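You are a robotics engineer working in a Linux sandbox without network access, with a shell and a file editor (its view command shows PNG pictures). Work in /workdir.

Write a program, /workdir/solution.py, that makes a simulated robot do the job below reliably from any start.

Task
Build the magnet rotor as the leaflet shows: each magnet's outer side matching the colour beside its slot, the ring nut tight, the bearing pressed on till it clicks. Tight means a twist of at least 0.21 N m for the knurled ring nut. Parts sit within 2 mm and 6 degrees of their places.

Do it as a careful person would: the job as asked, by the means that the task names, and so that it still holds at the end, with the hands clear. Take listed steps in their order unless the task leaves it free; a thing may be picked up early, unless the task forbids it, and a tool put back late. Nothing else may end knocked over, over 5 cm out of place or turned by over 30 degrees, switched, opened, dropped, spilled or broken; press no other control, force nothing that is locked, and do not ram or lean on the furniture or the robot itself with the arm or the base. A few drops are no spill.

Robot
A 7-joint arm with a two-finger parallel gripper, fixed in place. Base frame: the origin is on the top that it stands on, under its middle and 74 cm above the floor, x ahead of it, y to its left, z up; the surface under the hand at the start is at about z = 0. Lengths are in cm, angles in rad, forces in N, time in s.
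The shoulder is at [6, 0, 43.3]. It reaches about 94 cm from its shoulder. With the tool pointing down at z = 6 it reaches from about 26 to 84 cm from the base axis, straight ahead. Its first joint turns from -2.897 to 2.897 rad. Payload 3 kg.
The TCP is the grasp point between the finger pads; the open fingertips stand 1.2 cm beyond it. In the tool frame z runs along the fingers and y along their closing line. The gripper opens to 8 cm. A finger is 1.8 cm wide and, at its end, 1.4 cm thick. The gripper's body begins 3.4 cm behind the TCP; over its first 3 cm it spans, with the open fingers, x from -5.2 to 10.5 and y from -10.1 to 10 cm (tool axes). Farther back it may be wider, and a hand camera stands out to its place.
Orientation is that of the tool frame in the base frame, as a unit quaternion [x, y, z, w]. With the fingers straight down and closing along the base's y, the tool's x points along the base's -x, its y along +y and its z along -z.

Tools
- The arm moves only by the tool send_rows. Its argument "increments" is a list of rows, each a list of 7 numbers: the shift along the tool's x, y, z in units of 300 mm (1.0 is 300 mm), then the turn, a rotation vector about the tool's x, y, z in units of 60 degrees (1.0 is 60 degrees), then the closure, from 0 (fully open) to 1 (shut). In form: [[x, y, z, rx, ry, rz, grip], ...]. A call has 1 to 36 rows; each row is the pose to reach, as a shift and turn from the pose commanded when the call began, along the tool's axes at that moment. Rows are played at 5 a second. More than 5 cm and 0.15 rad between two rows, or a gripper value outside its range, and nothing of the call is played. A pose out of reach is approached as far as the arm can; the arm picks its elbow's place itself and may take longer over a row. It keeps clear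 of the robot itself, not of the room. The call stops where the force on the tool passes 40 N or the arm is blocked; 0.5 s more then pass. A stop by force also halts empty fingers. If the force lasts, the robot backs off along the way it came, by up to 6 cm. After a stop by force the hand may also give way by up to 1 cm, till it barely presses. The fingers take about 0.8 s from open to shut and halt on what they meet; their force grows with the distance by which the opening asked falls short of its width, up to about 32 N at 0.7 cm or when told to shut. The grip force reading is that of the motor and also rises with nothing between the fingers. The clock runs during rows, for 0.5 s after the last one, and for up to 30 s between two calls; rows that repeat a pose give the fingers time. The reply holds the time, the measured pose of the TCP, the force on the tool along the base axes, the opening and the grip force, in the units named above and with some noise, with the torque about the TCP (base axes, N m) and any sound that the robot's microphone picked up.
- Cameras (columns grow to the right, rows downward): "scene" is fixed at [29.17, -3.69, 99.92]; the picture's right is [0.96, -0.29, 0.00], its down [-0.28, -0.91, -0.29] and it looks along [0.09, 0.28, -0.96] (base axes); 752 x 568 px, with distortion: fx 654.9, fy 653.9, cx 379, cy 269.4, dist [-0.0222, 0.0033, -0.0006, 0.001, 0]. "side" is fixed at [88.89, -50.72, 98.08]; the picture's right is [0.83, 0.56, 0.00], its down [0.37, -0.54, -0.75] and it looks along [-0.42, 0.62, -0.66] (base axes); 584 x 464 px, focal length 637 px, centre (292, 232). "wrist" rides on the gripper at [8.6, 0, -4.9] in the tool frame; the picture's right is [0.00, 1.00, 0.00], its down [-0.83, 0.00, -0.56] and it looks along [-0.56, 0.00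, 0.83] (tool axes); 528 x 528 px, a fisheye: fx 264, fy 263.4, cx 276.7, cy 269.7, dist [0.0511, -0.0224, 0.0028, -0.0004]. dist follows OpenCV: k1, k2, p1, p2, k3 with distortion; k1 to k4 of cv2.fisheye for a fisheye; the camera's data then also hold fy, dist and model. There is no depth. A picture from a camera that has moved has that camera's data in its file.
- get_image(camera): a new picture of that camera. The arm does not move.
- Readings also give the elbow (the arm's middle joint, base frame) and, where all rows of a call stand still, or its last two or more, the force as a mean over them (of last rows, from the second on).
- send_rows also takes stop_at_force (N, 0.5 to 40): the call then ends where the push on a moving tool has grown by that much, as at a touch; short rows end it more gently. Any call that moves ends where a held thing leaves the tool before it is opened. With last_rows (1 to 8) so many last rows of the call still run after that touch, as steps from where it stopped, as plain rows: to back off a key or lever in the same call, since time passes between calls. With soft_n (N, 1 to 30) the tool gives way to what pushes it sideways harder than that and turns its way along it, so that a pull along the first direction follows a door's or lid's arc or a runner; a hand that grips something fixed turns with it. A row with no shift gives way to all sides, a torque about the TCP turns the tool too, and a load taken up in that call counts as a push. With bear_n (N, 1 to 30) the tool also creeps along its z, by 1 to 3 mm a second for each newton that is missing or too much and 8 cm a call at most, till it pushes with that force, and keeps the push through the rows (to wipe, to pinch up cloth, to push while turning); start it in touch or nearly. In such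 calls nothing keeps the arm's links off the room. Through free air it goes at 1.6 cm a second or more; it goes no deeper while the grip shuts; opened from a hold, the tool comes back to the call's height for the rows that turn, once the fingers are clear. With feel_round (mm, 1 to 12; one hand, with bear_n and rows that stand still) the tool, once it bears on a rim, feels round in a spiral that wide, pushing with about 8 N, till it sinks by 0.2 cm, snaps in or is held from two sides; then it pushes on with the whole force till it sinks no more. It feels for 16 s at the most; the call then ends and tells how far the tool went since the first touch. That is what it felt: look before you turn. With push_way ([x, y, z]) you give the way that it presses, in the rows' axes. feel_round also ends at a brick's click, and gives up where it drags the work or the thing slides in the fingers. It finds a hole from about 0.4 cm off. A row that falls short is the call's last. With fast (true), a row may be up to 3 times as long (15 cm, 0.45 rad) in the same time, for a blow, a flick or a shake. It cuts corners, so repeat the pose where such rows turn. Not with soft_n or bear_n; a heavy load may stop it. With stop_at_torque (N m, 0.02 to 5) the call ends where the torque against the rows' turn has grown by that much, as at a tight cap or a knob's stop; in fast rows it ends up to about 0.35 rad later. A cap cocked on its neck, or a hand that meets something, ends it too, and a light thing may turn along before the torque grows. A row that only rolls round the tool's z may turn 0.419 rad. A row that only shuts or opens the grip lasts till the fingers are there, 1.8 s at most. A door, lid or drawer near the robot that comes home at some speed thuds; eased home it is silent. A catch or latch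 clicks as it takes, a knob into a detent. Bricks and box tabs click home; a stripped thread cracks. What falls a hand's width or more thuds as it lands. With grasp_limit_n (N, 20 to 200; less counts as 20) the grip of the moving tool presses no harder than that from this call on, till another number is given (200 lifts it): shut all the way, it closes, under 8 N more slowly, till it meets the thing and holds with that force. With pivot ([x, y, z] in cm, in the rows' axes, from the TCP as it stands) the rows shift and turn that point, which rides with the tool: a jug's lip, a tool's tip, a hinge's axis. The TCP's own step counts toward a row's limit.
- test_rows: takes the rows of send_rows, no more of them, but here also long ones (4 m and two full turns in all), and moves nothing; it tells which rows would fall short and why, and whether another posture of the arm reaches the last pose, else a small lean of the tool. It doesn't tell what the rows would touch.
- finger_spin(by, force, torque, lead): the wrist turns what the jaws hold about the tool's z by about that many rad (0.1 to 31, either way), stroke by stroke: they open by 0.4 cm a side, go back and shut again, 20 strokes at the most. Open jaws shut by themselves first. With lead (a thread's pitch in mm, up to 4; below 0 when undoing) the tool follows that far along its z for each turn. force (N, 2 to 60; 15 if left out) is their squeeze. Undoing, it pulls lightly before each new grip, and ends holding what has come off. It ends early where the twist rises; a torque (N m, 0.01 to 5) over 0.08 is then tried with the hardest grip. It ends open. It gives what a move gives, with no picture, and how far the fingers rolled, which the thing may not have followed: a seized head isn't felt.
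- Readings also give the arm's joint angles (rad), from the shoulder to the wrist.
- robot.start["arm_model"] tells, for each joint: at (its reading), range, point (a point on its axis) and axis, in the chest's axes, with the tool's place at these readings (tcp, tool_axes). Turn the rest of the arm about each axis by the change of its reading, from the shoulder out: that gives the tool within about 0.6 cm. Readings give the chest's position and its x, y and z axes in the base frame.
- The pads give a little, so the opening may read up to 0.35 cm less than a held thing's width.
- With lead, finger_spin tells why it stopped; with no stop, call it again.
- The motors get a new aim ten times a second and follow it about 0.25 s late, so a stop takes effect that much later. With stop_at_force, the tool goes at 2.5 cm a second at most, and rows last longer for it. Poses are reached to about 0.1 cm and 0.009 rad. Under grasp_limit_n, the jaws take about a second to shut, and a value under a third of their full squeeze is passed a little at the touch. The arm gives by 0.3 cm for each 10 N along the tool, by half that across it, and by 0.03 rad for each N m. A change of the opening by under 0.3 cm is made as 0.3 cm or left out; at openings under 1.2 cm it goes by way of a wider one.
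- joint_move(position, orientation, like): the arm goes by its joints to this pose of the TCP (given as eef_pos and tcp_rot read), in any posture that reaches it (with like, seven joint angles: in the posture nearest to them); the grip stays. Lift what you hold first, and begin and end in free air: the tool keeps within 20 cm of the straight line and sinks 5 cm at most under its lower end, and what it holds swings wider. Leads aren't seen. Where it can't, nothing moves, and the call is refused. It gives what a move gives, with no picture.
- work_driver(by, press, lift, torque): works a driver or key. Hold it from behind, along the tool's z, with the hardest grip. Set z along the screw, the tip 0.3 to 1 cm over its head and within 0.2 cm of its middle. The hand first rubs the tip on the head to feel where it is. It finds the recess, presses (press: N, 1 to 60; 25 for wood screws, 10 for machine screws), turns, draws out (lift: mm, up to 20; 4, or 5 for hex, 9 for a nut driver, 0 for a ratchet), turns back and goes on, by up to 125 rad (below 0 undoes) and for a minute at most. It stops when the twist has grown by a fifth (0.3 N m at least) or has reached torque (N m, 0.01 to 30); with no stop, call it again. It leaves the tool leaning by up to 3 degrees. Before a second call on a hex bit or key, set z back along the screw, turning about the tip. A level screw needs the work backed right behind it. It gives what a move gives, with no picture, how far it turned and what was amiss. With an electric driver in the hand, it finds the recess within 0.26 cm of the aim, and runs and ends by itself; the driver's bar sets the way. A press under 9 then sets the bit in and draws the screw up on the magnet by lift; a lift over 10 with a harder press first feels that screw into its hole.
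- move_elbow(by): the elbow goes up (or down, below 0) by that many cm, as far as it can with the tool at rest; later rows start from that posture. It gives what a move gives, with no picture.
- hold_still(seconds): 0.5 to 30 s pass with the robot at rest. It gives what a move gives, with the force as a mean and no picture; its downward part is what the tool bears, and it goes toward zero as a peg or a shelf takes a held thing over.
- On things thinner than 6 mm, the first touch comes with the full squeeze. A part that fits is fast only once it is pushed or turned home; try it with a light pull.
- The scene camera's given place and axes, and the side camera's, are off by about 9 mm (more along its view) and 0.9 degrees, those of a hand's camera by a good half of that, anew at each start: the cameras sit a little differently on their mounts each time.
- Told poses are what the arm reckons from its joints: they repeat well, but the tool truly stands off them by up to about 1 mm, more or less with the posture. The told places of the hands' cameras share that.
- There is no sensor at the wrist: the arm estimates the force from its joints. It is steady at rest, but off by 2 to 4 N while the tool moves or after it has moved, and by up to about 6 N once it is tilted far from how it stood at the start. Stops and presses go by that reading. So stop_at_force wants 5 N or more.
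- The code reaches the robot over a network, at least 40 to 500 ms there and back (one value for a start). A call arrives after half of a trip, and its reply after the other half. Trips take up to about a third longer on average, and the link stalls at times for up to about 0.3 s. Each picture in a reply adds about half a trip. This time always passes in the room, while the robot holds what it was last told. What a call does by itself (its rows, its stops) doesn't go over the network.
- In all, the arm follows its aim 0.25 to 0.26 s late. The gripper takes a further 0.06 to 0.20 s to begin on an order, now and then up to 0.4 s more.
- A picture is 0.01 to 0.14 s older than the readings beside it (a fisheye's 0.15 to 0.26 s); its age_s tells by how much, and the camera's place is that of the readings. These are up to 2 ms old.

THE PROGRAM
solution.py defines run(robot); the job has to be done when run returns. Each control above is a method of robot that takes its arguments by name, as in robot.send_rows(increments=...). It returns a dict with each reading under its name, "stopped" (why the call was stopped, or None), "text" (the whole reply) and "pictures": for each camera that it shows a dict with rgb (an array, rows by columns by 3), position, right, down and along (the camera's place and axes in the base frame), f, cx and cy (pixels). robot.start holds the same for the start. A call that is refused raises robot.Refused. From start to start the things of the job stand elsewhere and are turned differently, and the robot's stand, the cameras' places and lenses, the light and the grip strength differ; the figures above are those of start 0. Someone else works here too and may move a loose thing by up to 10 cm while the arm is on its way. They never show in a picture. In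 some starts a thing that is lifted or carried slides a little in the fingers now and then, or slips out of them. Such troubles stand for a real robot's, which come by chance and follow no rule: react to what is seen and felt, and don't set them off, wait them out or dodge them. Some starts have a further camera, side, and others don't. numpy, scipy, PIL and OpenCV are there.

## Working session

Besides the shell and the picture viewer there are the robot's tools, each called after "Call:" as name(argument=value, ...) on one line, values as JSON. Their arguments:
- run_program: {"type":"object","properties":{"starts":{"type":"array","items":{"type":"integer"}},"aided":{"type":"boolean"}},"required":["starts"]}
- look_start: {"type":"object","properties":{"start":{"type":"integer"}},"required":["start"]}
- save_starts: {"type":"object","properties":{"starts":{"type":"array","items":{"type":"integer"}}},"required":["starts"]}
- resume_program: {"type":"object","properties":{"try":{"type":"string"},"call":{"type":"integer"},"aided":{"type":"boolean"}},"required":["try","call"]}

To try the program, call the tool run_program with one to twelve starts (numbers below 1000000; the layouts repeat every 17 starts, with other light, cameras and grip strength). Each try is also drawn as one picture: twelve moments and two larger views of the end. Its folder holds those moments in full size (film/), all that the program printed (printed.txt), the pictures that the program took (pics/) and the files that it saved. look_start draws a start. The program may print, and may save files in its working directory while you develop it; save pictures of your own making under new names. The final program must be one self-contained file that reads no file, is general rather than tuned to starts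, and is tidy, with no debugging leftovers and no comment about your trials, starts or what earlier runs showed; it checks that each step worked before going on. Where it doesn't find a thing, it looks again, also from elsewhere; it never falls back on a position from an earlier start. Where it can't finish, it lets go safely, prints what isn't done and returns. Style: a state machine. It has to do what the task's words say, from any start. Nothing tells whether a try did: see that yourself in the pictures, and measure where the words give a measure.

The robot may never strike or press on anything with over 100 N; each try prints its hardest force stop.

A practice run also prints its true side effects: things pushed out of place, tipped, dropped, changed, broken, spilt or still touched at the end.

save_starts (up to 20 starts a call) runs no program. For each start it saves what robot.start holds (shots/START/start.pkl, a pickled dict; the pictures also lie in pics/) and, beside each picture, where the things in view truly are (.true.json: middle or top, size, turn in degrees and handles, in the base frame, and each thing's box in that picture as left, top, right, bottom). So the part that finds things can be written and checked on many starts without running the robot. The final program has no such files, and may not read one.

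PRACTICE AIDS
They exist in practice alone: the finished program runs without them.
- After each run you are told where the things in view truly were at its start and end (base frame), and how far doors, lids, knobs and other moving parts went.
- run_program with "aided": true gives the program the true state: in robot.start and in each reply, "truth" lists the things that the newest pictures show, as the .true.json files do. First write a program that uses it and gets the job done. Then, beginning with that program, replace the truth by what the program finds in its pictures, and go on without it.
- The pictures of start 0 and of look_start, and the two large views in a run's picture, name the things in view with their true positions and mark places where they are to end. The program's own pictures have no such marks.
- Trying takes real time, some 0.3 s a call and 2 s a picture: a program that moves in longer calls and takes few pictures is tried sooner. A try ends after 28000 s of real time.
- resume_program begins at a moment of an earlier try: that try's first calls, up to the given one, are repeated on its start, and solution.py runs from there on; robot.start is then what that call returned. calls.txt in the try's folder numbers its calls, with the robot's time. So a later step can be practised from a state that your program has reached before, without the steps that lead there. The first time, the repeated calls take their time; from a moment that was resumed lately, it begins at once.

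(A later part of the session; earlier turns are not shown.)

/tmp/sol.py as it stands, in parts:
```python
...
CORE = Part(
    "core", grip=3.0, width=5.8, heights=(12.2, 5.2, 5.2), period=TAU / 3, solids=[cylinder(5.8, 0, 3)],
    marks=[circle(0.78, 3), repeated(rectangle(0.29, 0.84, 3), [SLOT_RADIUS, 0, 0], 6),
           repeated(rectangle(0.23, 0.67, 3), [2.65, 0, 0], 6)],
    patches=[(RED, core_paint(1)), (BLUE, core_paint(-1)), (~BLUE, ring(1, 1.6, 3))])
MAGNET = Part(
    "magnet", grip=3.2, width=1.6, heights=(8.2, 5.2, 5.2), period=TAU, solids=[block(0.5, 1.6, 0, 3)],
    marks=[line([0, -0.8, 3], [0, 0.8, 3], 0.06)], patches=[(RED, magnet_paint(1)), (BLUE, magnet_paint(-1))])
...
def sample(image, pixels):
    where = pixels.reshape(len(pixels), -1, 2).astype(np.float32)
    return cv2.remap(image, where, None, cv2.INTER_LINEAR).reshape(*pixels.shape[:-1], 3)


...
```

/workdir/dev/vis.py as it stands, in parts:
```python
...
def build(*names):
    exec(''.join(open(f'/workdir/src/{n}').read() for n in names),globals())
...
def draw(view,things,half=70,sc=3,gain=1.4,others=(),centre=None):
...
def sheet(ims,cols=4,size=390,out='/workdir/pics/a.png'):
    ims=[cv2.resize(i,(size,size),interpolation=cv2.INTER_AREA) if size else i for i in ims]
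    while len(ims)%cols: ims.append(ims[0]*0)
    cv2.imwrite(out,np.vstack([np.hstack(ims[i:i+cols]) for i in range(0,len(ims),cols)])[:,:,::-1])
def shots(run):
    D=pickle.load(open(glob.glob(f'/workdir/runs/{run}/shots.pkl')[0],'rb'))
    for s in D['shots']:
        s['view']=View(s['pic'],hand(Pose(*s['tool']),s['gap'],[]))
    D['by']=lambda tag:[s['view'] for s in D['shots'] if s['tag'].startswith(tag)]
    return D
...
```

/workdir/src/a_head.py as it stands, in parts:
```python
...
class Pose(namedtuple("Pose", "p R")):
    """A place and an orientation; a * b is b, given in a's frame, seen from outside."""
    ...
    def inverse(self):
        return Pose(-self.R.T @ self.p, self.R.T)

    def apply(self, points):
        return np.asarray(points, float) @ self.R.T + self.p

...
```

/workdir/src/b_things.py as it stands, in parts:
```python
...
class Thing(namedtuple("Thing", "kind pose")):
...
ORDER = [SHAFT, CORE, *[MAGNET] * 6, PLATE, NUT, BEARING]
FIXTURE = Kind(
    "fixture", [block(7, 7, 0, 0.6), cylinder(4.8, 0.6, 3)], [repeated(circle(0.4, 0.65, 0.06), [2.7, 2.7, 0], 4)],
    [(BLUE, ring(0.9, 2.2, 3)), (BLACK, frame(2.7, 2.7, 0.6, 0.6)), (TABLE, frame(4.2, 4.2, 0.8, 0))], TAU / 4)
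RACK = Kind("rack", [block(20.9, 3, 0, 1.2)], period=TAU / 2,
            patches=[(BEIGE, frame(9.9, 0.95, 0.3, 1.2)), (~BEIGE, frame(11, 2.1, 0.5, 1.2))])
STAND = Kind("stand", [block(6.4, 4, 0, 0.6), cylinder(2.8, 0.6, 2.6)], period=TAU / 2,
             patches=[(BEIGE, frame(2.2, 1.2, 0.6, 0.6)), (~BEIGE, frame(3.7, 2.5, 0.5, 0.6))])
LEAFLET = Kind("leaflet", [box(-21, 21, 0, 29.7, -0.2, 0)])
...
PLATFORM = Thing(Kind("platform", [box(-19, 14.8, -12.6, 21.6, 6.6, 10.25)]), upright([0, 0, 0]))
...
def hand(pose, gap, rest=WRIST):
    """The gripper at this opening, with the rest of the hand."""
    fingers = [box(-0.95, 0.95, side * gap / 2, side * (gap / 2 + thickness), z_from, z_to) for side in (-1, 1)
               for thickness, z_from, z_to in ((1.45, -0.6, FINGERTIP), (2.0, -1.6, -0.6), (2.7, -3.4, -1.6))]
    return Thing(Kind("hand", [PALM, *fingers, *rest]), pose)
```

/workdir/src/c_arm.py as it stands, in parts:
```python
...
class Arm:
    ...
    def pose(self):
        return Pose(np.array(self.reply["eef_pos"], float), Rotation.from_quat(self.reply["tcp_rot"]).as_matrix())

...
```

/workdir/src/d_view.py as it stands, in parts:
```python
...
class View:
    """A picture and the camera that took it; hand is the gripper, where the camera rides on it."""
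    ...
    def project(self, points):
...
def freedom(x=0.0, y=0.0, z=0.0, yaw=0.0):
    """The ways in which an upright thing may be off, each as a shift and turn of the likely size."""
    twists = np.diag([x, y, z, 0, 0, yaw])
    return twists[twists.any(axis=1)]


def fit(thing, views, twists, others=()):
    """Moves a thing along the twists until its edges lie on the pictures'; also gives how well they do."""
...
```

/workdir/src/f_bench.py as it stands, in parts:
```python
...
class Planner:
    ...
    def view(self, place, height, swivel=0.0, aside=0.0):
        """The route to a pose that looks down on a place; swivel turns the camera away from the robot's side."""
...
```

```bash
cd /workdir; cut -c1-210 runs/013_start10/log.txt | head -150
```

```text
[survey] shaft 0 t0 cpu1 call 0 p [ 33.26 -36.35  33.67] yaw 180 lean -0.00 gap 7.99
  shot 0 call 6
  shot 1 call 12
  shot 2 call 14
  shot 3 call 16
  shot 4 call 18
  sightings leaflet n5 [0.25, 0.08, 0.02] at [71.15  8.02  0.  ] err [ -7.35  -5.08 -13.3 ] dyaw -0 tilt 0
  shot 5 call 20
  shot 6 call 22
  shot 7 call 24
  shot 8 call 27
  sightings fixture n1 [0.39] at [52.69 -3.6   0.  ] yaw 45
  sightings fixture n1 [0.62] at [52.99 -4.53  0.  ] yaw 45
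  sightings fixture n1 [0.63] at [52.78 -3.62  0.  ] yaw 45
  sightings fixture n1 [0.61] at [51.81 -3.7   0.  ] yaw 45
  sightings fixture n1 [0.59] at [52.98 -3.63  0.  ] yaw 45
  sightings fixture n1 [0.42] at [51.68 -4.31  0.  ] yaw 45
  sightings fixture n1 [0.6] at [52.22 -3.52  0.  ] yaw 45
  sightings fixture n1 [0.45] at [52.86 -3.93  0.  ] yaw 45
  sightings fixture n1 [0.54] at [52.66 -4.93  0.  ] yaw 45
  sightings rack n9 [0.49, 0.17, 0.1] at [ 66.48 -22.74   0.  ] yaw 135
  sightings core n9 [0.69, 0.02, 0.02] at [27.78  6.   -0.03] err [-0.02 -0.1  -0.03] dyaw 0 tilt 0
  sightings plate n9 [0.82, 0.05, 0.05] at [37.05 13.37 -0.02] err [ 0.05 -0.03 -0.02] dyaw -0 tilt 0
  sightings stand n9 [0.66, 0.14, 0.11] at [48.05 12.66  0.  ] yaw 134
  sightings shaft n9 [0.66, 0.18, 0.09] at [ 48.2  -19.6    0.02] err [ 0.   -0.    0.02] dyaw -0 tilt 0
  sightings bearing n9 [0.58, 0.06, 0.05] at [73.92 -4.12 -0.09] err [-0.08 -0.02 -0.09] dyaw -0 tilt 0
  sightings ring nut n9 [0.68, 0.27, 0.25] at [65.19 -3.99 -0.07] err [-0.01  0.01 -0.07] dyaw -0 tilt 0
[choose] shaft 0 t60 cpu44 call 27 p [49.66 -8.8  16.99] yaw 55 lean 0.00 gap 7.99
[approach] shaft 0 t60 cpu46 call 27 p [49.66 -8.8  16.99] yaw 55 lean 0.00 gap 7.99
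  shot 9 call 31
  refit shaft n1 q 0.65 like 1.00 moved [-0.07 -0.01  0.  ] at [ 48.13 -19.61   0.  ] err [-0.07 -0.01  0.  ] dyaw -0 tilt 0 
  shot 10 call 33
  refit shaft n2 q 0.64 like 1.00 moved [0.01 0.   0.  ] at [ 48.13 -19.61   0.  ] err [-0.07 -0.01  0.  ] dyaw -0 tilt 0 
[grasp] shaft 0 t98 cpu47 call 33 p [ 48.22 -19.61  14.4 ] yaw 150 lean 0.00 gap 2.3
    #35 t102 send_rows {'stop_at_force': 8} p [48.15, -19.6, 10.42] F [0.7, 0.5, -0.6] gap 2.3
  shot 11 call 38
  refit shaft n1 q 0.63 like 0.99 moved [-0.  0.  0.] at [ 48.15 -19.59   0.  ] err [-0.05  0.01  0.  ] dyaw -0 tilt 0 
[carry] shaft 0 t108 cpu48 call 39 p [ 48.14 -19.59  12.37] yaw 150 lean -0.00 gap 1.01
  shot 12 call 43
  refit shaft n1 q 0.69 like 0.99 moved [0.02 0.05 0.  ] at [52.34 -4.18  4.47] err [-0.05  0.02 -0.03] dyaw 0 tilt 0 
  refit fixture n1 q 0.79 like 0.95 moved [-0.01  0.05  0.  ] at [52.32 -4.18  0.  ] yaw 135 
[mount] shaft 0 t114 cpu50 call 43 p [52.34 -4.23 14.91] yaw -75 lean 0.00 gap 1.01
    #45 t118 send_rows {'stop_at_force': 8} p [52.3, -4.24, 13.38] F [1.2, 0.2, -2.0] gap 1.01 stopped: stopped in row 5: the force on the tool changed by as much as was asked; the commanded pose now lies on th
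    #46 t121 send_rows {'bear_n': 4} p [52.37, -4.32, 13.36] F [-0.4, 1.9, 3.3] gap 1.04
    #47 t123 send_rows {'bear_n': 4} p [52.26, -4.28, 13.31] F [1.2, 0.4, 3.0] gap 1.04
    #48 t126 send_rows {'bear_n': 4} p [52.24, -4.23, 13.22] F [0.1, 0.8, -0.5] gap 1.04
    #49 t128 send_rows {'bear_n': 4} p [52.25, -4.27, 12.68] F [1.7, 0.2, -1.0] gap 1.01
    #50 t130 send_rows {'bear_n': 6} p [52.26, -4.24, 11.78] F [0.6, -1.0, -2.0] gap 1.01
[inspect] shaft 0 t131 cpu50 call 51 p [52.28 -4.24 11.75] yaw -157 lean 0.00 gap 1.69
  shot 13 call 53
  shot 14 call 55
  refit shaft n2 q 0.62 like 1.00 moved [-0.06 -0.02 -0.02] at [52.27 -4.24  1.18] err [-0.03  0.06 -0.02] dyaw -0 tilt 0 
[accept] shaft 0 t134 cpu51 call 55 p [55.48 -2.84 17.49] yaw -157 lean 0.00 gap 1.69
[choose] core 1 t134 cpu51 call 55 p [55.48 -2.84 17.49] yaw -157 lean 0.00 gap 1.69
[approach] core 1 t134 cpu63 call 55 p [55.48 -2.84 17.49] yaw -157 lean 0.00 gap 1.69
  shot 15 call 60
  refit core n1 q 0.80 like 1.00 moved [0.03 0.05 0.  ] at [27.8   6.04  0.  ] err [ 0.   -0.06  0.  ] dyaw -0 tilt 0 
  shot 16 call 62
  refit core n2 q 0.71 like 1.00 moved [0.01 0.   0.  ] at [27.81  6.05  0.  ] err [ 0.01 -0.05  0.  ] dyaw -0 tilt 0 
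[grasp] core 1 t158 cpu64 call 62 p [27.73  5.96  6.97] yaw -160 lean 0.00 gap 7.24
    #65 t163 send_rows {'stop_at_force': 8} p [27.77, 6.06, 2.99] F [1.0, 1.6, 0.1] gap 7.24
  shot 17 call 69
  refit core n1 q 0.54 like 1.00 moved [0.01 0.03 0.  ] at [27.81  6.09 -0.  ] err [ 0.11 -0.01 -0.  ] dyaw 0 tilt 0 
[carry] core 1 t170 cpu64 call 70 p [27.82  6.06  5.02] yaw -160 lean -0.00 gap 5.8
  shot 18 call 78
  refit core n1 q 0.63 like 0.94 moved [0.05 0.02 0.  ] at [52.36 -4.23 13.67] err [ 0.06  0.08 -0.13] dyaw 0 tilt 0 
  refit shaft n1 q 0.61 like 1.00 moved [-0.17 -0.09 -0.  ] at [52.33 -4.23  1.2 ] err [-0.06  0.02 -0.  ] dyaw 0 tilt 0 
[mount] core 1 t180 cpu65 call 78 p [52.32 -4.25 16.66] yaw -165 lean -0.00 gap 5.8
    #80 t188 send_rows {'stop_at_force': 8} p [52.11, -4.3, 9.06] F [1.0, 1.6, -3.1] gap 5.8
[inspect] core 1 t190 cpu65 call 81 p [52.11 -4.3   9.06] yaw -165 lean -0.00 gap 6.59
  shot 19 call 83
  shot 20 call 85
  refit shaft n2 q 0.66 like 0.00 moved [0.09 0.04 0.  ] at [52.33 -4.23  1.2 ] err [-0.02  0.04 -0.  ] dyaw -0 tilt 0 REJECTED
  refit core n2 q 0.61 like 1.00 moved [ 0.2   0.11 -0.31] at [52.35 -4.21  5.19] err [-0.05 -0.01 -0.01] dyaw -0 tilt 0 
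[accept] core 1 t193 cpu66 call 85 p [55.5  -3.47 17.53] yaw -165 lean -0.00 gap 6.59
[choose] magnet 2 t193 cpu66 call 85 p [55.5  -3.47 17.53] yaw -165 lean -0.00 gap 6.59
[approach] magnet 2 t193 cpu67 call 85 p [55.5  -3.47 17.53] yaw -165 lean -0.00 gap 6.59
  shot 21 call 88
  refit magnet n1 q 0.87 like 0.81 moved [-0.11  0.12  0.  ] at [ 72.03 -28.27   0.4 ] err [-0.07  0.03 -0.  ] dyaw -1 tilt 0 
  shot 22 call 90
  refit magnet n2 q 0.82 like 0.91 moved [-0.01  0.02  0.  ] at [ 72.02 -28.25   0.4 ] err [-0.08  0.05 -0.  ] dyaw -0 tilt 0 
[grasp] magnet 2 t201 cpu67 call 90 p [ 72.08 -28.43   7.61] yaw 135 lean -0.00 gap 2.99
    #94 t207 send_rows {'stop_at_force': 8} p [72.01, -28.22, 3.62] F [-0.3, 1.0, -0.1] gap 2.99
  shot 23 call 97
  refit magnet n1 q 0.64 like 0.36 moved [ 0.16 -0.04  0.  ] at [ 72.17 -28.29   0.4 ] err [0.07 0.01 0.  ] dyaw -0 tilt 0 
[carry] magnet 2 t213 cpu68 call 98 p [ 71.92 -28.2    5.57] yaw 135 lean 0.00 gap 1.51
  shot 24 call 105
  refit magnet n1 q 0.69 like 0.75 moved [-0.26 -0.15  0.  ] at [50.1  -4.89  9.69] err [-0.2  -0.08  0.09] dyaw -0 tilt 0 
  refit core n1 q 0.59 like 1.00 moved [-0.   -0.02  0.  ] at [52.35 -4.23  5.2 ] err [-0.05 -0.03  0.  ] dyaw -1 tilt 0 
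[mount] magnet 2 t221 cpu68 call 105 p [50.2  -4.84 12.92] yaw -165 lean 0.00 gap 1.51
    #111 t228 send_rows {'stop_at_force': 8} p [50.49, -4.75, 11.47] F [0.9, 0.9, -0.1] gap 1.51 stopped: stopped in row 4: the force on the tool changed by as much as was asked; the commanded pose now lies on 
    #112 t245 send_rows {'bear_n': 6, 'feel_round': 3} p [50.34, -5.0, 11.35] F [1.9, 1.6, 4.8] gap 1.51
  TROUBLE the magnet does not go on
[recover] magnet 2 t245 cpu68 call 112 p [50.34 -5.   11.35] yaw -165 lean 0.00 gap 1.51
[carry] magnet 2 t247 cpu68 call 114 p [50.41 -4.92 17.02] yaw -165 lean 0.00 gap 1.51
  shot 25 call 119
  refit magnet n1 q 0.61 like 0.75 moved [0.13 0.01 0.  ] at [50.53 -4.71  9.68] err [-0.07 -0.01 -0.02] dyaw -0 tilt 0 
  refit core n1 q 0.57 like 1.00 moved [-0.    0.01  0.  ] at [52.35 -4.22  5.2 ] err [-0.05 -0.02  0.  ] dyaw -1 tilt 0 
[mount] magnet 2 t251 cpu69 call 119 p [50.51 -4.69 12.91] yaw -165 lean 0.00 gap 1.51
    #125 t258 send_rows {'stop_at_force': 8} p [50.37, -4.69, 11.38] F [0.7, 1.2, 0.5] gap 1.51 stopped: stopped in row 5: the force on the tool changed by as much as was asked; the commanded pose now lies on t
    #126 t264 send_rows {'bear_n': 6, 'feel_round': 3} p [50.14, -4.78, 9.39] F [1.0, 1.0, 0.7] gap 1.51 stopped: stopped in row 6: it sank and bears again, or is held from two sides; the commanded pose is now 
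[inspect] magnet 2 t265 cpu69 call 127 p [50.14 -4.78  9.39] yaw -166 lean 0.02 gap 2.41
  shot 26 call 129
  shot 27 call 131
  refit core n2 q 0.65 like 1.00 moved [-0.06 -0.    0.  ] at [52.29 -4.23  5.2 ] err [-0.01 -0.03  0.  ] dyaw 0 tilt 0 
  refit magnet n2 q 0.88 like 0.00 moved [-0.08  0.07 -0.13] at [50.29 -4.66  5.07] err [-0.01  0.14 -0.13] dyaw -1 tilt 0 REJECTED
  TROUBLE the magnet is not on the rotor
[recover] magnet 2 t268 cpu70 call 131 p [53.53 -3.91 17.52] yaw -166 lean 0.02 gap 2.41
[choose] magnet 2 t268 cpu70 call 131 p [53.53 -3.91 17.52] yaw -166 lean 0.02 gap 2.41
[approach] magnet 2 t268 cpu70 call 131 p [53.53 -3.91 17.52] yaw -166 lean 0.02 gap 2.41
  shot 28 call 134
  refit magnet n1 q 0.76 like 0.87 moved [-0.12  0.18  0.  ] at [ 67.49 -23.69   0.4 ] err [-0.11  0.11 -0.  ] dyaw -3 tilt 0 
  shot 29 call 136
  refit magnet n2 q 0.74 like 0.91 moved [ 0.02 -0.    0.  ] at [ 67.51 -23.69   0.4 ] err [-0.09  0.11 -0.  ] dyaw -0 tilt 0 
[grasp] magnet 2 t276 cpu71 call 136 p [ 67.6  -23.87   7.63] yaw 135 lean -0.00 gap 3.02
    #138 t280 send_rows {'stop_at_force': 8} p [67.51, -23.74, 3.53] F [0.9, 1.6, 0.1] gap 3.02
  shot 30 call 141
  refit magnet n1 q 0.54 like 0.75 moved [ 0.08 -0.03  0.  ] at [ 67.57 -23.75   0.4 ] err [-0.03  0.05 -0.  ] dyaw -0 tilt 0 
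[carry] magnet 2 t285 cpu71 call 142 p [ 67.48 -23.72   5.63] yaw 135 lean -0.00 gap 1.51
  shot 31 call 146
  refit magnet n1 q 0.64 like 0.76 moved [-0.11 -0.06  0.  ] at [50.2  -4.8   9.73] err [-0.2  -0.    0.03] dyaw -0 tilt 0 
  refit core n1 q 0.56 like 1.00 moved [-0.01  0.02  0.  ] at [52.28 -4.21  5.2 ] err [-0.02 -0.01  0.  ] dyaw 0 tilt 0 
[mount] magnet 2 t290 cpu71 call 146 p [50.28 -4.79 12.89] yaw -165 lean -0.00 gap 1.51
    #152 t297 send_rows {'stop_at_force': 8} p [50.34, -4.75, 11.33] F [-0.5, 1.5, -0.8] gap 1.51 stopped: stopped in row 5: the force on the tool changed by as much as was asked; the commanded pose now lies on
    #153 t314 send_rows {'bear_n': 6, 'feel_round': 3} p [50.42, -4.85, 11.21] F [-2.0, 3.9, 3.9] gap 1.51
  TROUBLE the magnet does not go on
[recover] magnet 2 t314 cpu71 call 153 p [50.42 -4.85 11.21] yaw -165 lean 0.00 gap 1.51
[carry] magnet 2 t316 cpu71 call 154 p [50.36 -4.9  16.83] yaw -165 lean 0.00 gap 1.51
  shot 32 call 157
  refit magnet n1 q 0.72 like 0.75 moved [-0.04 -0.03  0.  ] at [50.24 -4.77  9.65] err [-0.07  0.02 -0.05] dyaw -0 tilt 10 
  refit core n1 q 0.53 like 1.00 moved [ 0.03 -0.03  0.  ] at [52.31 -4.24  5.2 ] err [ 0.01 -0.04  0.  ] dyaw 0 tilt 0 
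[mount] magnet 2 t318 cpu72 call 157 p [50.34 -4.74 12.81] yaw -165 lean 0.00 gap 1.51
    #163 t325 send_rows {'stop_at_force': 8} p [50.5, -4.73, 11.25] F [-0.2, 1.6, 0.5] gap 1.51 stopped: stopped in row 5: the force on the tool changed by as much as was asked; the commanded pose now lies on t
    #164 t342 send_rows {'bear_n': 6, 'feel_round': 3} p [50.26, -4.79, 11.03] F [4.4, 0.9, 5.9] gap 1.51
    #165 t344 send_rows {'stop_at_force': 8} p [50.08, -4.78, 11.1] F [-0.2, 1.6, 3.2] gap 1.51 stopped: stopped in row 3: the force on the tool changed by as much as was asked; the commanded pose now lies on t
    #166 t350 send_rows {'bear_n': 6, 'feel_round': 3} p [49.53, -5.0, 9.41] F [-0.1, 1.8, -0.5] gap 1.51 stopped: stopped in row 6: it sank and bears again, or is held from two sides; the commanded pose is now
[inspect] magnet 2 t352 cpu72 call 167 p [49.53 -5.    9.41] yaw -165 lean -0.00 gap 2.41
  shot 33 call 169
  shot 34 call 171
  refit core n2 q 0.61 like 1.00 moved [0.04 0.04 0.  ] at [52.34 -4.2   5.2 ] err [-0.06  0.1   0.  ] dyaw -0 tilt 0 
  refit magnet n2 q 0.75 like 0.00 moved [-0.04  0.05 -0.08] at [50.3  -4.74  5.12] err [-0.    0.06 -0.08] dyaw 0 tilt 0 REJECTED
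  TROUBLE the magnet is not on the rotor
[recover] magnet 2 t355 cpu73 call 171 p [52.87 -4.17 17.5 ] yaw -165 lean -0.00 gap 2.41
[choose] magnet 2 t355 cpu73 call 171 p [52.87 -4.17 17.5 ] yaw -165 lean -0.00 gap 2.41
[approach] magnet 2 t355 cpu73 call 171 p [52.87 -4.17 17.5 ] yaw -165 lean -0.00 gap 2.41
  shot 35 call 174
  refit magnet n1 q 0.78 like 0.86 moved [-0.06  0.12  0.  ] at [ 60.77 -16.96   0.4 ] err [-0.03  0.04 -0.  ] dyaw 0 tilt 0 
  shot 36 call 176
  refit magnet n2 q 0.92 like 0.91 moved [-0.03  0.03 -0.  ] at [ 60.74 -16.93   0.4 ] err [-0.06  0.07 -0.  ] dyaw 0 tilt 0 
[grasp] magnet 2 t362 cpu74 call 176 p [ 60.78 -17.11   7.57] yaw 135 lean -0.00 gap 3.02
```

View /workdir/runs/013_start10/film.png

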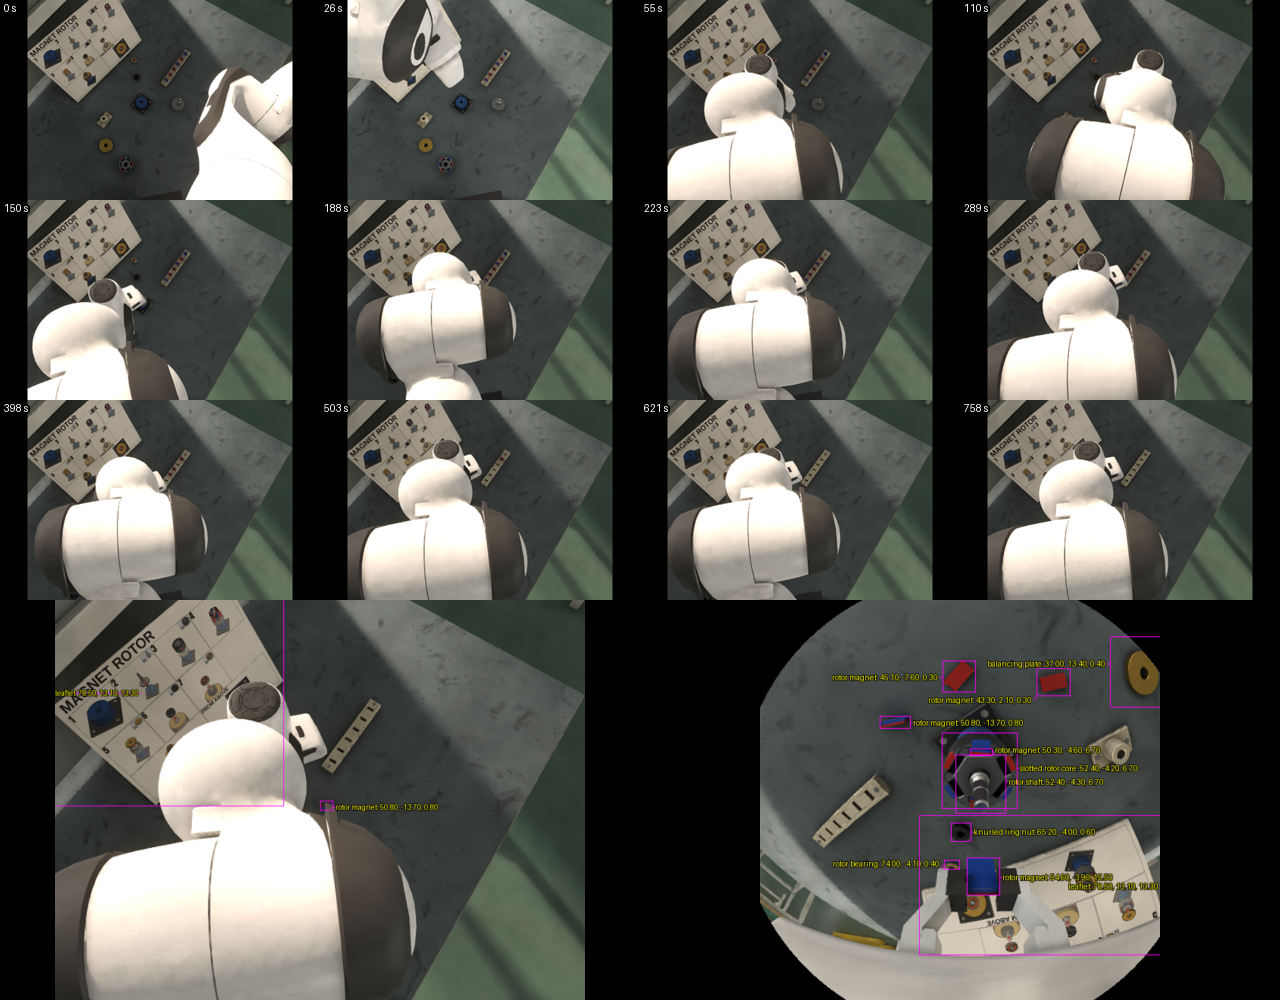

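```bash
cd /workdir; cat >> dev/vis.py <<'E'
ALL=('a_head.py','b_shapes.py','b_things.py','c_arm.py','d_view.py','e_find.py','f_bench.py','g_scout.py','h_job.py')
def load(run):
    D=pickle.load(open(glob.glob(f'/workdir/runs/{run}*/shots.pkl')[0],'rb')); K={k.name:k for k in (*ORDER,FIXTURE,RACK,STAND,LEAFLET,PLATFORM.kind)}
    m=D['shots'][-1]['mount']
    for s in D['shots']:
        s['view']=View(s['pic'],hand(Pose(*s['tool']),s['gap'],[]),m and Pose(*m)); s['tool']=Pose(*s['tool'])
        s['things']=[Thing(K[n],Pose(*p)) for n,p in s['things']]; s['held']=[Thing(K[n],Pose(*p)) for n,p in s['held']]
    return D['shots']
def crop(view,centre,half=50,sc=4,gain=1.5):
    x0,y0=view.project(np.array(centre,float))-half; g=np.arange(int(2*half*sc))/sc; X,Y=np.meshgrid(g+x0,g+y0)
    return np.clip(cv2.remap(view.image,X.astype(np.float32),Y.astype(np.float32),cv2.INTER_CUBIC)*gain,0,255).astype(np.uint8)
E
cat > /tmp/t.py <<'E'
exec(open('/workdir/dev/vis.py').read()); build(*ALL); np.set_printoptions(precision=2,suppress=True,linewidth=200)
S=load('013'); ims=[]
for i in (23,24,30,31):
    s=S[i]; h=s['held'][0]; t,q=fit(h,[s['view']],freedom(.12,.12),s['things'])
    print(i,(s['tool'].inverse()*h.pose).p,(s['tool'].inverse()*t.pose).p,q)
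    ims+=[crop(s['view'],h.pose.apply([0,0,1.5]),50),draw(s['view'],[t],50,4,1.5,s['things'])]
for i in (26,27,17,18):
    s=S[i]; ims.append(crop(s['view'],s['things'][-1].pose.apply([0,0,3]) if i>20 else s['held'][0].pose.apply([0,0,1]),70 if i>20 else 130))
sheet(ims)
E
python /tmp/t.py
```

```text
23 [-0.03  0.    3.23] [-0.17  0.09  3.23] 0.6425957656388629
24 [-0.17  0.09  3.23] [0.12 0.01 3.23] 0.6881005270739846
30 [ 0.03 -0.    3.16] [-0.05  0.03  3.16] 0.5437521119498544
31 [-0.05  0.03  3.16] [0.07 0.01 3.16] 0.6397047672078185
```

View /workdir/pics/a.png

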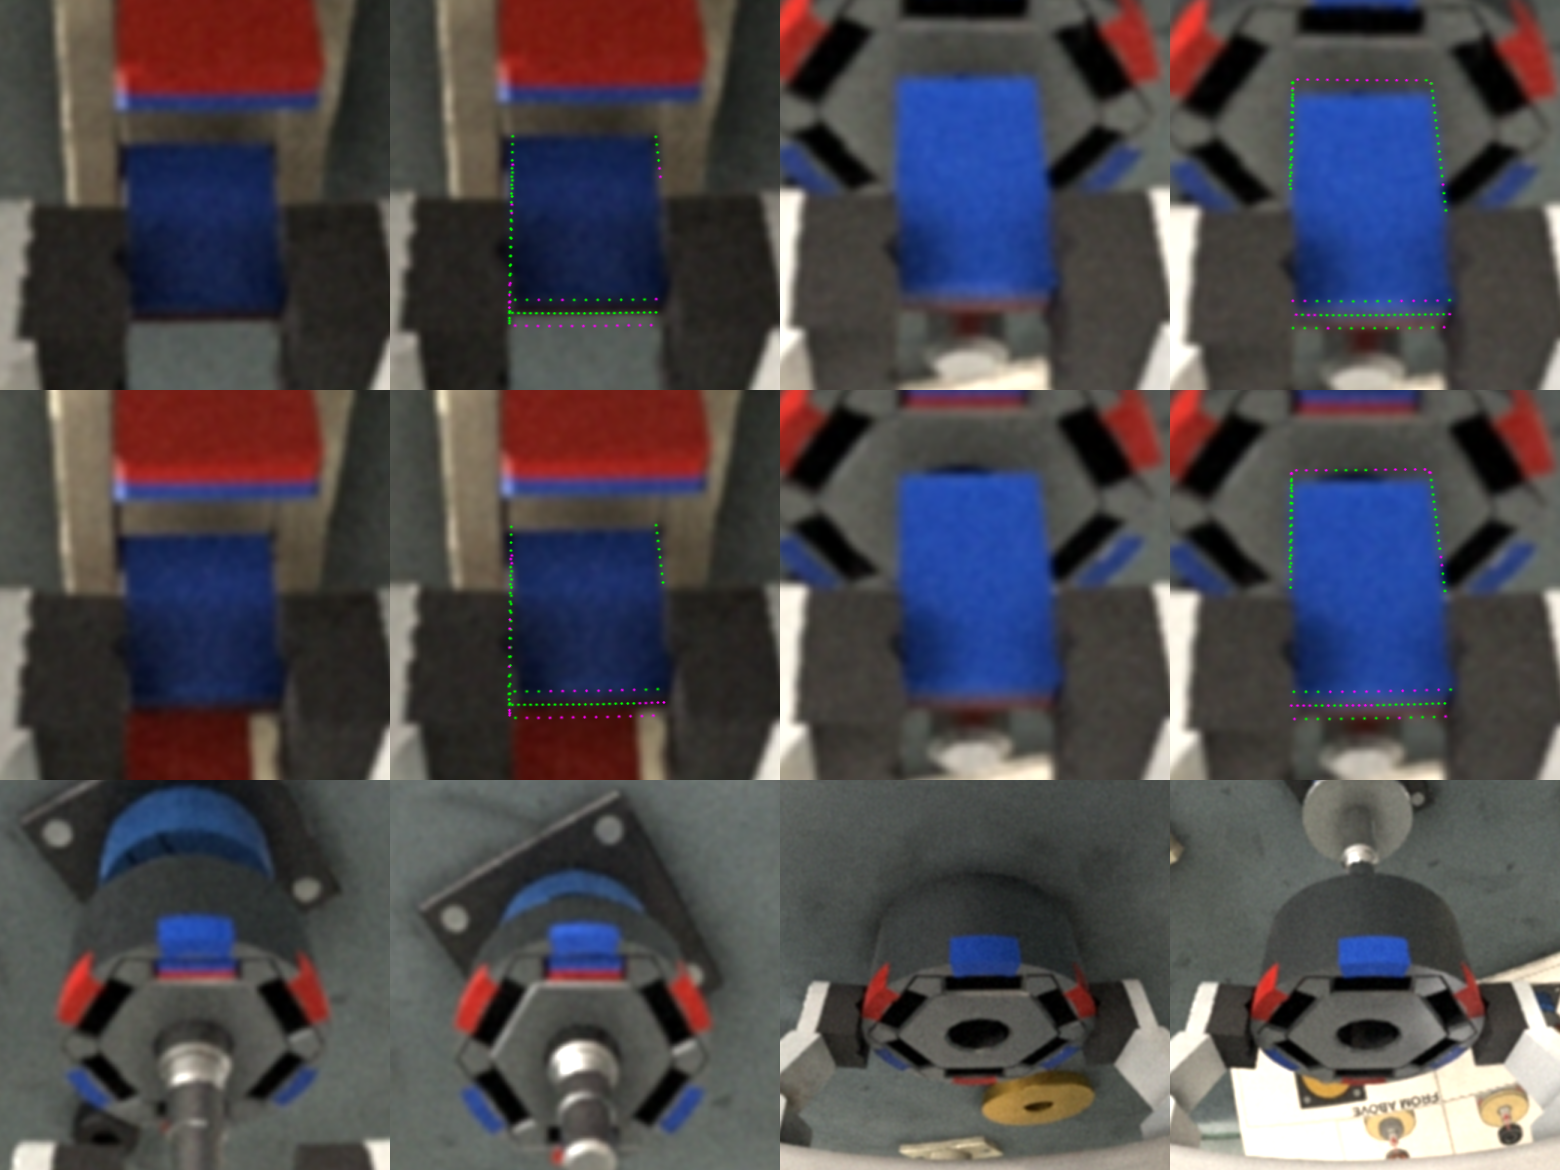

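```bash
cd /workdir; cat > /tmp/t.py <<'E'
exec(open('/workdir/dev/vis.py').read()); build(*ALL); np.set_printoptions(precision=2,suppress=True,linewidth=200)
S=load('013'); ims=[]
print([t for t in S[24]['truth'] if 'magnet' in t['name']][-1])
print(Pose(*pickle.load(open('/workdir/runs/013_start10/shots.pkl','rb'))['shots'][-1]['mount']))
for i,s in enumerate(S):
    if s['held'] and s['held'][0].kind is MAGNET:
        v=s['view']; T=s['tool']; zs=np.arange(-0.6,4.2,0.01)
        P=T.apply(np.stack([0*zs+0.25,0*zs,zs],1)); px=v.project(P); col=np.mean([sample(v.image,v.project(P+T.R[:,1]*y)) for y in (-.4,-.2,0,.2,.4)],axis=0)
        w=np.log(col[:,0]+4)-np.log(col[:,2]+4); face=np.median(w[120:250]); on=np.abs(w-face)<0.45*abs(face)
        a=150
        while on[a] and a>0: a-=1
        b=150
        while on[b] and b<len(zs)-1: b+=1
        t=min([t for t in s['truth'] if 'magnet' in t['name']],key=lambda t:np.linalg.norm(t['centre']-T.p))
        print(i,s['tag'],f'face {face:.1f} from {zs[a]:.2f} to {zs[b]:.2f} len {zs[b]-zs[a]:.2f}','true in tool',T.inverse().apply(t['centre']),t.get('tilt'),'cam',(T.inverse()*v.camera).p)
E
python /tmp/t.py; sed -n '150,400p' runs/013_start10/log.txt | grep -v "shot \|^\[ch\|^\[ap" | cut -c1-170 | head -70
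```

```text
{'name': 'rotor magnet', 'centre': [50.3, -4.8, 11.1], 'size': [0.5, 1.6, 3.0], 'yaw': 15.0, 'tilt': 0, 'foot_top_z': [9.6, 12.6]}
Pose(p=array([-0.62, -0.01, -0.44]), R=array([[ 1.  ,  0.  , -0.  ],
       [-0.  ,  1.  , -0.01],
       [ 0.  ,  0.01,  1.  ]]))
23 grasp magnet 2 face -1.1 from 0.11 to 2.20 len 2.09 true in tool [-0.12  0.02  1.73] 0 cam [ 8.85 -0.59 -5.27]
24 carry magnet 2 face -1.4 from 0.22 to 3.14 len 2.92 true in tool [-0.1   0.03  1.82] 0 cam [ 8.83 -0.59 -5.23]
25 carry magnet 2 face -1.4 from 0.11 to 3.10 len 2.99 true in tool [-0.08 -0.03  1.71] 0 cam [ 8.85 -0.61 -5.27]
30 grasp magnet 2 face -1.0 from 0.07 to 2.16 len 2.09 true in tool [-0.11  0.02  1.66] 0 cam [ 8.86 -0.59 -5.27]
31 carry magnet 2 face -1.4 from 0.13 to 3.10 len 2.97 true in tool [-0.12 -0.04  1.69] 0 cam [ 8.82 -0.61 -5.25]
32 carry magnet 2 face -1.2 from -0.06 to 3.29 len 3.35 true in tool [ 0.06 -0.05  1.61] 10 cam [ 8.77 -0.62 -5.29]
37 grasp magnet 2 face -1.0 from 0.10 to 2.22 len 2.12 true in tool [-0.09  0.01  1.72] 0 cam [ 8.85 -0.59 -5.26]
38 carry magnet 2 face -1.4 from 0.17 to 3.12 len 2.95 true in tool [-0.04 -0.04  1.69] 0 cam [ 8.84 -0.57 -5.27]
43 grasp magnet 2 face -1.0 from 0.13 to 2.25 len 2.12 true in tool [-0.   -0.06  1.71] 0 cam [ 8.86 -0.64 -5.27]
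44 carry magnet 2 face -1.4 from 0.16 to 3.11 len 2.95 true in tool [-0.15  0.    1.73] 0 cam [ 8.84 -0.6  -5.27]
49 grasp magnet 3 face -1.1 from 0.07 to 2.14 len 2.07 true in tool [-0.07  0.02  1.69] 0 cam [ 8.86 -0.62 -5.28]
50 carry magnet 3 face -1.3 from 0.03 to 1.65 len 1.62 true in tool [-0.16 -0.04  1.75] 0 cam [ 8.82 -0.6  -5.27]
55 grasp magnet 3 face -1.1 from 0.12 to 2.21 len 2.09 true in tool [-0.02 -0.02  1.74] 1 cam [ 8.83 -0.65 -5.26]
56 carry magnet 3 face -1.4 from 0.12 to 1.71 len 1.59 true in tool [-0.1  -0.01  1.74] 1 cam [ 8.84 -0.62 -5.25]
57 carry magnet 3 face -1.4 from 0.05 to 1.65 len 1.60 true in tool [-0.3  -0.    1.74] 4 cam [ 8.79 -0.53 -5.24]
58 carry magnet 3 face -1.4 from 0.07 to 1.73 len 1.66 true in tool [-0.19 -0.04  1.63] 4 cam [ 8.86 -0.64 -5.26]
59 carry magnet 3 face -1.4 from 0.02 to 1.65 len 1.63 true in tool [-0.28  0.02  1.58] 8 cam [ 8.85 -0.62 -5.25]
60 carry magnet 3 face -1.4 from -0.01 to 1.75 len 1.76 true in tool [-0.31  0.    1.56] 9 cam [ 8.82 -0.58 -5.25]
61 carry magnet 3 face -1.4 from -0.04 to 1.70 len 1.74 true in tool [-0.32  0.04  1.52] 10 cam [ 8.84 -0.61 -5.28]
62 carry magnet 3 face -1.4 from -0.05 to 1.42 len 1.47 true in tool [-0.4  -0.01  1.52] 12 cam [ 8.84 -0.59 -5.27]
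63 carry magnet 3 face -1.4 from -0.03 to 1.59 len 1.62 true in tool [-0.36  0.03  1.49] 13 cam [ 8.84 -0.6  -5.28]
[grasp] magnet 2 t362 cpu74 call 176 p [ 60.78 -17.11   7.57] yaw 135 lean -0.00 gap 3.02
    #178 t366 send_rows {'stop_at_force': 8} p [60.74, -16.95, 3.63] F [-0.2, -0.5, 0.1] gap 3.02
  refit magnet n1 q 0.58 like 0.74 moved [ 0.11 -0.01  0.  ] at [ 60.84 -16.95   0.4 ] err [ 0.04  0.05 -0.  ] dyaw 0 tilt 0 
[carry] magnet 2 t371 cpu74 call 182 p [ 60.7  -16.93   5.6 ] yaw 135 lean -0.00 gap 1.51
  refit magnet n1 q 0.63 like 0.75 moved [-0.1  -0.07  0.  ] at [50.29 -4.85  9.67] err [-0.1   0.05 -0.03] dyaw 1 tilt 0 
  refit core n1 q 0.57 like 1.00 moved [ 0.02 -0.01  0.  ] at [52.37 -4.21  5.2 ] err [-0.03  0.09  0.  ] dyaw -0 tilt 0 
[mount] magnet 2 t378 cpu74 call 188 p [50.35 -4.87 12.89] yaw -164 lean -0.00 gap 1.51
    #190 t381 send_rows {'stop_at_force': 8} p [50.47, -4.79, 11.41] F [-0.8, 1.2, 0.0] gap 1.51 stopped: stopped in row 4: the force on the tool changed by as much as wa
    #191 t398 send_rows {'bear_n': 6, 'feel_round': 3} p [50.6, -4.79, 11.22] F [-1.9, 2.1, 7.9] gap 1.51
    #192 t400 send_rows {'stop_at_force': 8} p [50.61, -4.86, 10.94] F [0.0, 1.0, 0.8] gap 1.51 stopped: stopped in row 5: the force on the tool changed by as much as was
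    #193 t410 send_rows {'bear_n': 6, 'feel_round': 3} p [49.88, -5.24, 9.46] F [-0.4, 1.1, -0.8] gap 1.51 stopped: stopped in row 6: it sank and bears again, or is held 
[inspect] magnet 2 t411 cpu74 call 194 p [49.87 -5.24  9.46] yaw -164 lean -0.04 gap 2.41
  refit core n2 q 0.63 like 1.00 moved [-0.04  0.02  0.  ] at [52.32 -4.19  5.2 ] err [-0.08  0.01  0.  ] dyaw -0 tilt 0 
  refit magnet n2 q 0.89 like 0.00 moved [-0.03 -0.12 -0.07] at [50.37 -4.89  5.13] err [-0.03 -0.09 -0.07] dyaw -2 tilt 0 REJECTED
  TROUBLE the magnet is not on the rotor
[recover] magnet 2 t414 cpu75 call 198 p [53.24 -4.31 17.55] yaw -164 lean -0.04 gap 2.41
  refit magnet n1 q 0.86 like 0.91 moved [0.   0.11 0.  ] at [ 63.09 -19.23   0.4 ] err [-0.01 -0.03 -0.  ] dyaw -0 tilt 0 
  refit magnet n2 q 0.72 like 0.87 moved [-0.01 -0.01  0.  ] at [ 63.08 -19.24   0.4 ] err [-0.02 -0.04 -0.  ] dyaw -0 tilt 0 
[grasp] magnet 2 t423 cpu76 call 203 p [ 63.05 -19.33   7.61] yaw -45 lean 0.00 gap 3.02
    #205 t427 send_rows {'stop_at_force': 8} p [63.05, -19.25, 3.59] F [-1.3, 1.1, -0.5] gap 3.02
  refit magnet n1 q 0.71 like 0.36 moved [-0.1   0.11  0.  ] at [ 62.97 -19.14   0.4 ] err [-0.13  0.06 -0.  ] dyaw -0 tilt 0 
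[carry] magnet 2 t433 cpu76 call 209 p [ 63.11 -19.23   5.62] yaw -46 lean 0.00 gap 1.51
  refit magnet n1 q 0.65 like 0.75 moved [-0.16 -0.04  0.  ] at [50.23 -4.86  9.72] err [-0.17 -0.06  0.02] dyaw -0 tilt 0 
  refit core n1 q 0.64 like 1.00 moved [ 0.02 -0.01  0.  ] at [52.35 -4.2   5.2 ] err [-0.05 -0.    0.  ] dyaw -1 tilt 0 
[mount] magnet 2 t441 cpu77 call 215 p [50.25 -4.85 12.93] yaw -163 lean 0.01 gap 1.51
    #219 t446 send_rows {'stop_at_force': 8} p [50.42, -4.82, 11.4] F [-0.4, 0.1, 1.0] gap 1.51 stopped: stopped in row 4: the force on the tool changed by as much as was
    #220 t464 send_rows {'bear_n': 6, 'feel_round': 3} p [50.31, -4.96, 11.19] F [0.0, 0.5, 6.0] gap 1.51
    #221 t465 send_rows {'stop_at_force': 8} p [50.31, -4.99, 11.18] F [1.2, 1.7, 2.2] gap 1.51 stopped: stopped in row 3: the force on the tool changed by as much as was
    #222 t474 send_rows {'bear_n': 6, 'feel_round': 3} p [49.57, -5.21, 9.4] F [0.5, 0.4, 0.2] gap 1.51 stopped: stopped in row 6: it sank and bears again, or is held fro
[inspect] magnet 2 t476 cpu77 call 223 p [49.58 -5.21  9.4 ] yaw -164 lean -0.01 gap 2.41
  refit core n2 q 0.60 like 1.00 moved [-0.04 -0.04  0.  ] at [52.31 -4.24  5.2 ] err [-0.09  0.06 -0.  ] dyaw -0 tilt 0 
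  refit magnet n2 q 0.87 like 1.00 moved [-0.17 -0.05  0.07] at [50.22 -4.86  5.27] err [-0.18  0.04  0.07] dyaw -1 tilt 0 
[accept] magnet 2 t479 cpu78 call 227 p [52.91 -4.21 17.59] yaw -164 lean -0.01 gap 2.41
  refit magnet n1 q 0.83 like 0.91 moved [0.01 0.08 0.  ] at [ 65.36 -21.52   0.4 ] err [ 0.06 -0.02 -0.  ] dyaw 0 tilt 0 
  refit magnet n2 q 0.74 like 0.91 moved [-0.01 -0.03 -0.  ] at [ 65.35 -21.55   0.4 ] err [ 0.05 -0.05 -0.  ] dyaw 0 tilt 0 
[grasp] magnet 3 t488 cpu79 call 232 p [ 65.36 -21.63   7.54] yaw -45 lean 0.00 gap 3.02
    #234 t492 send_rows {'stop_at_force': 8} p [65.36, -21.54, 3.57] F [-1.0, 1.5, -0.2] gap 3.02
  refit magnet n1 q 0.67 like 0.44 moved [-0.11  0.09  0.  ] at [ 65.25 -21.45   0.4 ] err [-0.05  0.05 -0.  ] dyaw 0 tilt 0 
[carry] magnet 3 t497 cpu79 call 238 p [ 65.37 -21.54   5.54] yaw -45 lean 0.00 gap 1.51
  refit magnet n1 q 0.81 like 0.44 moved [0.07 0.07 0.  ] at [54.33 -3.58  9.66] err [0.03 0.13 0.06] dyaw 0 tilt 0 
  refit core n1 q 0.62 like 1.00 moved [0.06 0.03 0.  ] at [52.37 -4.21  5.2 ] err [-0.03  0.09 -0.  ] dyaw -0 tilt 0 
[mount] magnet 3 t504 cpu79 call 242 p [54.13 -3.71 12.85] yaw -162 lean 0.00 gap 1.51
    #244 t508 send_rows {'stop_at_force': 8} p [54.15, -3.69, 9.76] F [-0.7, 1.1, -0.5] gap 1.51
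[inspect] magnet 3 t510 cpu79 call 245 p [54.15 -3.69  9.74] yaw -162 lean 0.00 gap 2.41
  refit core n2 q 0.66 like 1.00 moved [-0.07 -0.03  0.  ] at [52.3  -4.24  5.2 ] err [ 0.    0.06 -0.  ] dyaw 1 tilt 0 
  refit magnet n2 q 0.88 like 0.00 moved [ 0.03 -0.1  -0.13] at [54.36 -3.68  5.07] err [ 0.06 -0.08 -0.13] dyaw 1 tilt 0 REJECTED
  TROUBLE the magnet is not on the rotor
[recover] magnet 3 t513 cpu80 call 249 p [57.43 -2.62 17.54] yaw -162 lean 0.00 gap 2.41
  refit magnet n1 q 0.86 like 0.86 moved [0.03 0.12 0.  ] at [ 69.9  -26.01   0.4 ] err [ 0.   -0.01 -0.  ] dyaw 0 tilt 0 
  refit magnet n2 q 0.71 like 0.91 moved [ 0.01 -0.02  0.  ] at [ 69.91 -26.04   0.4 ] err [ 0.01 -0.04 -0.  ] dyaw 1 tilt 0 
[grasp] magnet 3 t522 cpu81 call 254 p [ 69.84 -26.1    7.58] yaw -45 lean 0.00 gap 3.02
    #256 t526 send_rows {'stop_at_force': 8} p [69.9, -26.03, 3.61] F [-0.8, 0.3, -0.7] gap 3.02
  refit magnet n1 q 0.71 like 0.36 moved [-0.14  0.16  0.  ] at [ 69.77 -25.87   0.4 ] err [-0.13  0.13 -0.  ] dyaw 1 tilt 1 
[carry] magnet 3 t531 cpu81 call 260 p [ 69.9  -26.04   5.66] yaw -44 lean 0.00 gap 1.51
  refit magnet n1 q 0.82 like 0.36 moved [-0.01  0.07  0.  ] at [54.18 -3.51  9.7 ] err [ 0.08  0.09 -0.  ] dyaw 1 tilt 1 
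  refit core n1 q 0.62 like 1.00 moved [-0.01 -0.03  0.  ] at [52.3  -4.26  5.2 ] err [-0.    0.04 -0.  ] dyaw 1 tilt 0 
[mount] magnet 3 t538 cpu81 call 264 p [54.   -3.62 12.94] yaw -162 lean -0.00 gap 1.51
    #267 t542 send_rows {'stop_at_force': 8} p [54.22, -3.75, 11.37] F [-0.5, 0.3, 1.3] gap 1.51 stopped: stopped in row 6: the force on the tool changed by as much as wa
    #268 t559 send_rows {'bear_n': 6, 'feel_round': 3} p [54.02, -3.72, 11.3] F [0.4, -1.0, 3.8] gap 1.51
  TROUBLE the magnet does not go on
[recover] magnet 3 t559 cpu81 call 268 p [54.02 -3.72 11.3 ] yaw -163 lean 0.00 gap 1.51
[carry] magnet 3 t561 cpu81 call 270 p [54.06 -3.72 16.98] yaw -163 lean 0.00 gap 1.51
  refit magnet n1 q 0.75 like 0.39 moved [0.09 0.07 0.  ] at [54.3 -3.6  9.7] err [-0.01  0.1   0.  ] dyaw 1 tilt 4 
  refit core n1 q 0.64 like 1.00 moved [0.08 0.05 0.  ] at [52.38 -4.21  5.2 ] err [-0.02  0.09 -0.  ] dyaw 1 tilt 0 
[mount] magnet 3 t563 cpu82 call 273 p [54.01 -3.79 12.94] yaw -162 lean 0.00 gap 1.51
    #279 t571 send_rows {'stop_at_force': 8} p [54.2, -3.8, 11.33] F [-0.5, 1.0, 1.0] gap 1.51 stopped: stopped in row 6: the force on the tool changed by as much as was 
    #280 t588 send_rows {'bear_n': 6, 'feel_round': 3} p [54.11, -3.92, 11.27] F [-0.7, 3.7, 5.2] gap 1.51
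  TROUBLE the magnet does not go on
[recover] magnet 3 t588 cpu82 call 280 p [54.11 -3.92 11.27] yaw -164 lean 0.00 gap 1.51
[carry] magnet 3 t590 cpu82 call 282 p [54.23 -3.94 16.95] yaw -164 lean 0.00 gap 1.51
```

```bash
cd /workdir; cat > /tmp/t.py <<'E'
exec(open('/workdir/dev/vis.py').read()); build(*ALL); np.set_printoptions(precision=2,suppress=True,linewidth=200)
S=load('013')
def get(s,kind): return [t for t in s['things']+s['held'] if t.kind is kind][-1]
for i,kind in ((15,CORE),(16,CORE),(17,CORE),(18,CORE),(19,CORE),(20,CORE),(24,CORE),(26,CORE),(27,CORE),(31,CORE),(12,FIXTURE),(5,FIXTURE),(6,FIXTURE),(1,FIXTURE)):
    s=S[i]; t=get(S[max(i,9)],kind); oth=[u for u in s['things']+s['held'] if u is not t and u.kind is not kind]
    a,q=fit(t,[s['view']],freedom(.1,.1,yaw=.02),oth); 
    ray=s['view'].camera.p-a.pose.apply([0,0,3]); d=np.linalg.norm(ray); ray/=d
    b,q2=fit(a,[s['view']],np.vstack([freedom(.03,.03,yaw=.01),np.r_[ray*.2,0,0,0]]),oth)
    print(i,kind.name,f'dist {d:.1f} q {q:.2f} {q2:.2f}',a.pose.p,'dz',(b.pose.p-a.pose.p)[2].round(2))
E
python /tmp/t.py; grep -n "calib\|def fit_mount" -r dev/*.py | head
```

```text
15 core dist 19.3 q 0.82 0.81 [27.8   6.04  0.  ] dz 0.16
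16 core dist 12.9 q 0.60 0.59 [27.81  6.04  0.  ] dz 0.06
17 core dist 10.3 q 0.53 0.61 [27.81  6.09 -0.  ] dz 0.07
18 core dist 10.3 q 0.63 0.68 [52.36 -4.23 13.67] dz 0.05
19 core dist 14.4 q 0.61 0.61 [52.35 -4.22  5.2 ] dz -0.03
20 core dist 15.7 q 0.62 0.63 [52.34 -4.21  5.2 ] dz -0.0
24 core dist 14.9 q 0.58 0.58 [52.35 -4.24  5.2 ] dz -0.08
26 core dist 15.6 q 0.62 0.62 [52.29 -4.23  5.2 ] dz -0.02
27 core dist 16.3 q 0.67 0.67 [52.28 -4.23  5.2 ] dz -0.04
31 core dist 14.8 q 0.57 0.56 [52.28 -4.21  5.2 ] dz -0.06
12 fixture dist 19.4 q 0.81 0.74 [52.32 -4.18  0.  ] dz -0.02
5 fixture dist 23.2 q 0.88 0.88 [52.33 -4.23  0.  ] dz 0.04
6 fixture dist 19.4 q 0.84 0.86 [52.33 -4.22  0.  ] dz 0.17
1 fixture dist 35.5 q 0.92 0.92 [52.31 -4.2   0.  ] dz 0.46
dev/t5.py:6:        t0=time.time(); m,f,q,n=calib(D,views,T['fixture'])
dev/t6.py:6:    m,f,q,n=calib(D,by('high')+by('low'),T['fixture'])
dev/t7.py:7:        if kind is None: calib(D,by('high')+low,T['fixture']); continue
dev/t8.py:9:    calib(D,by('high')+low,F)
dev/vis.py:48:def calib(D,views,F):
```

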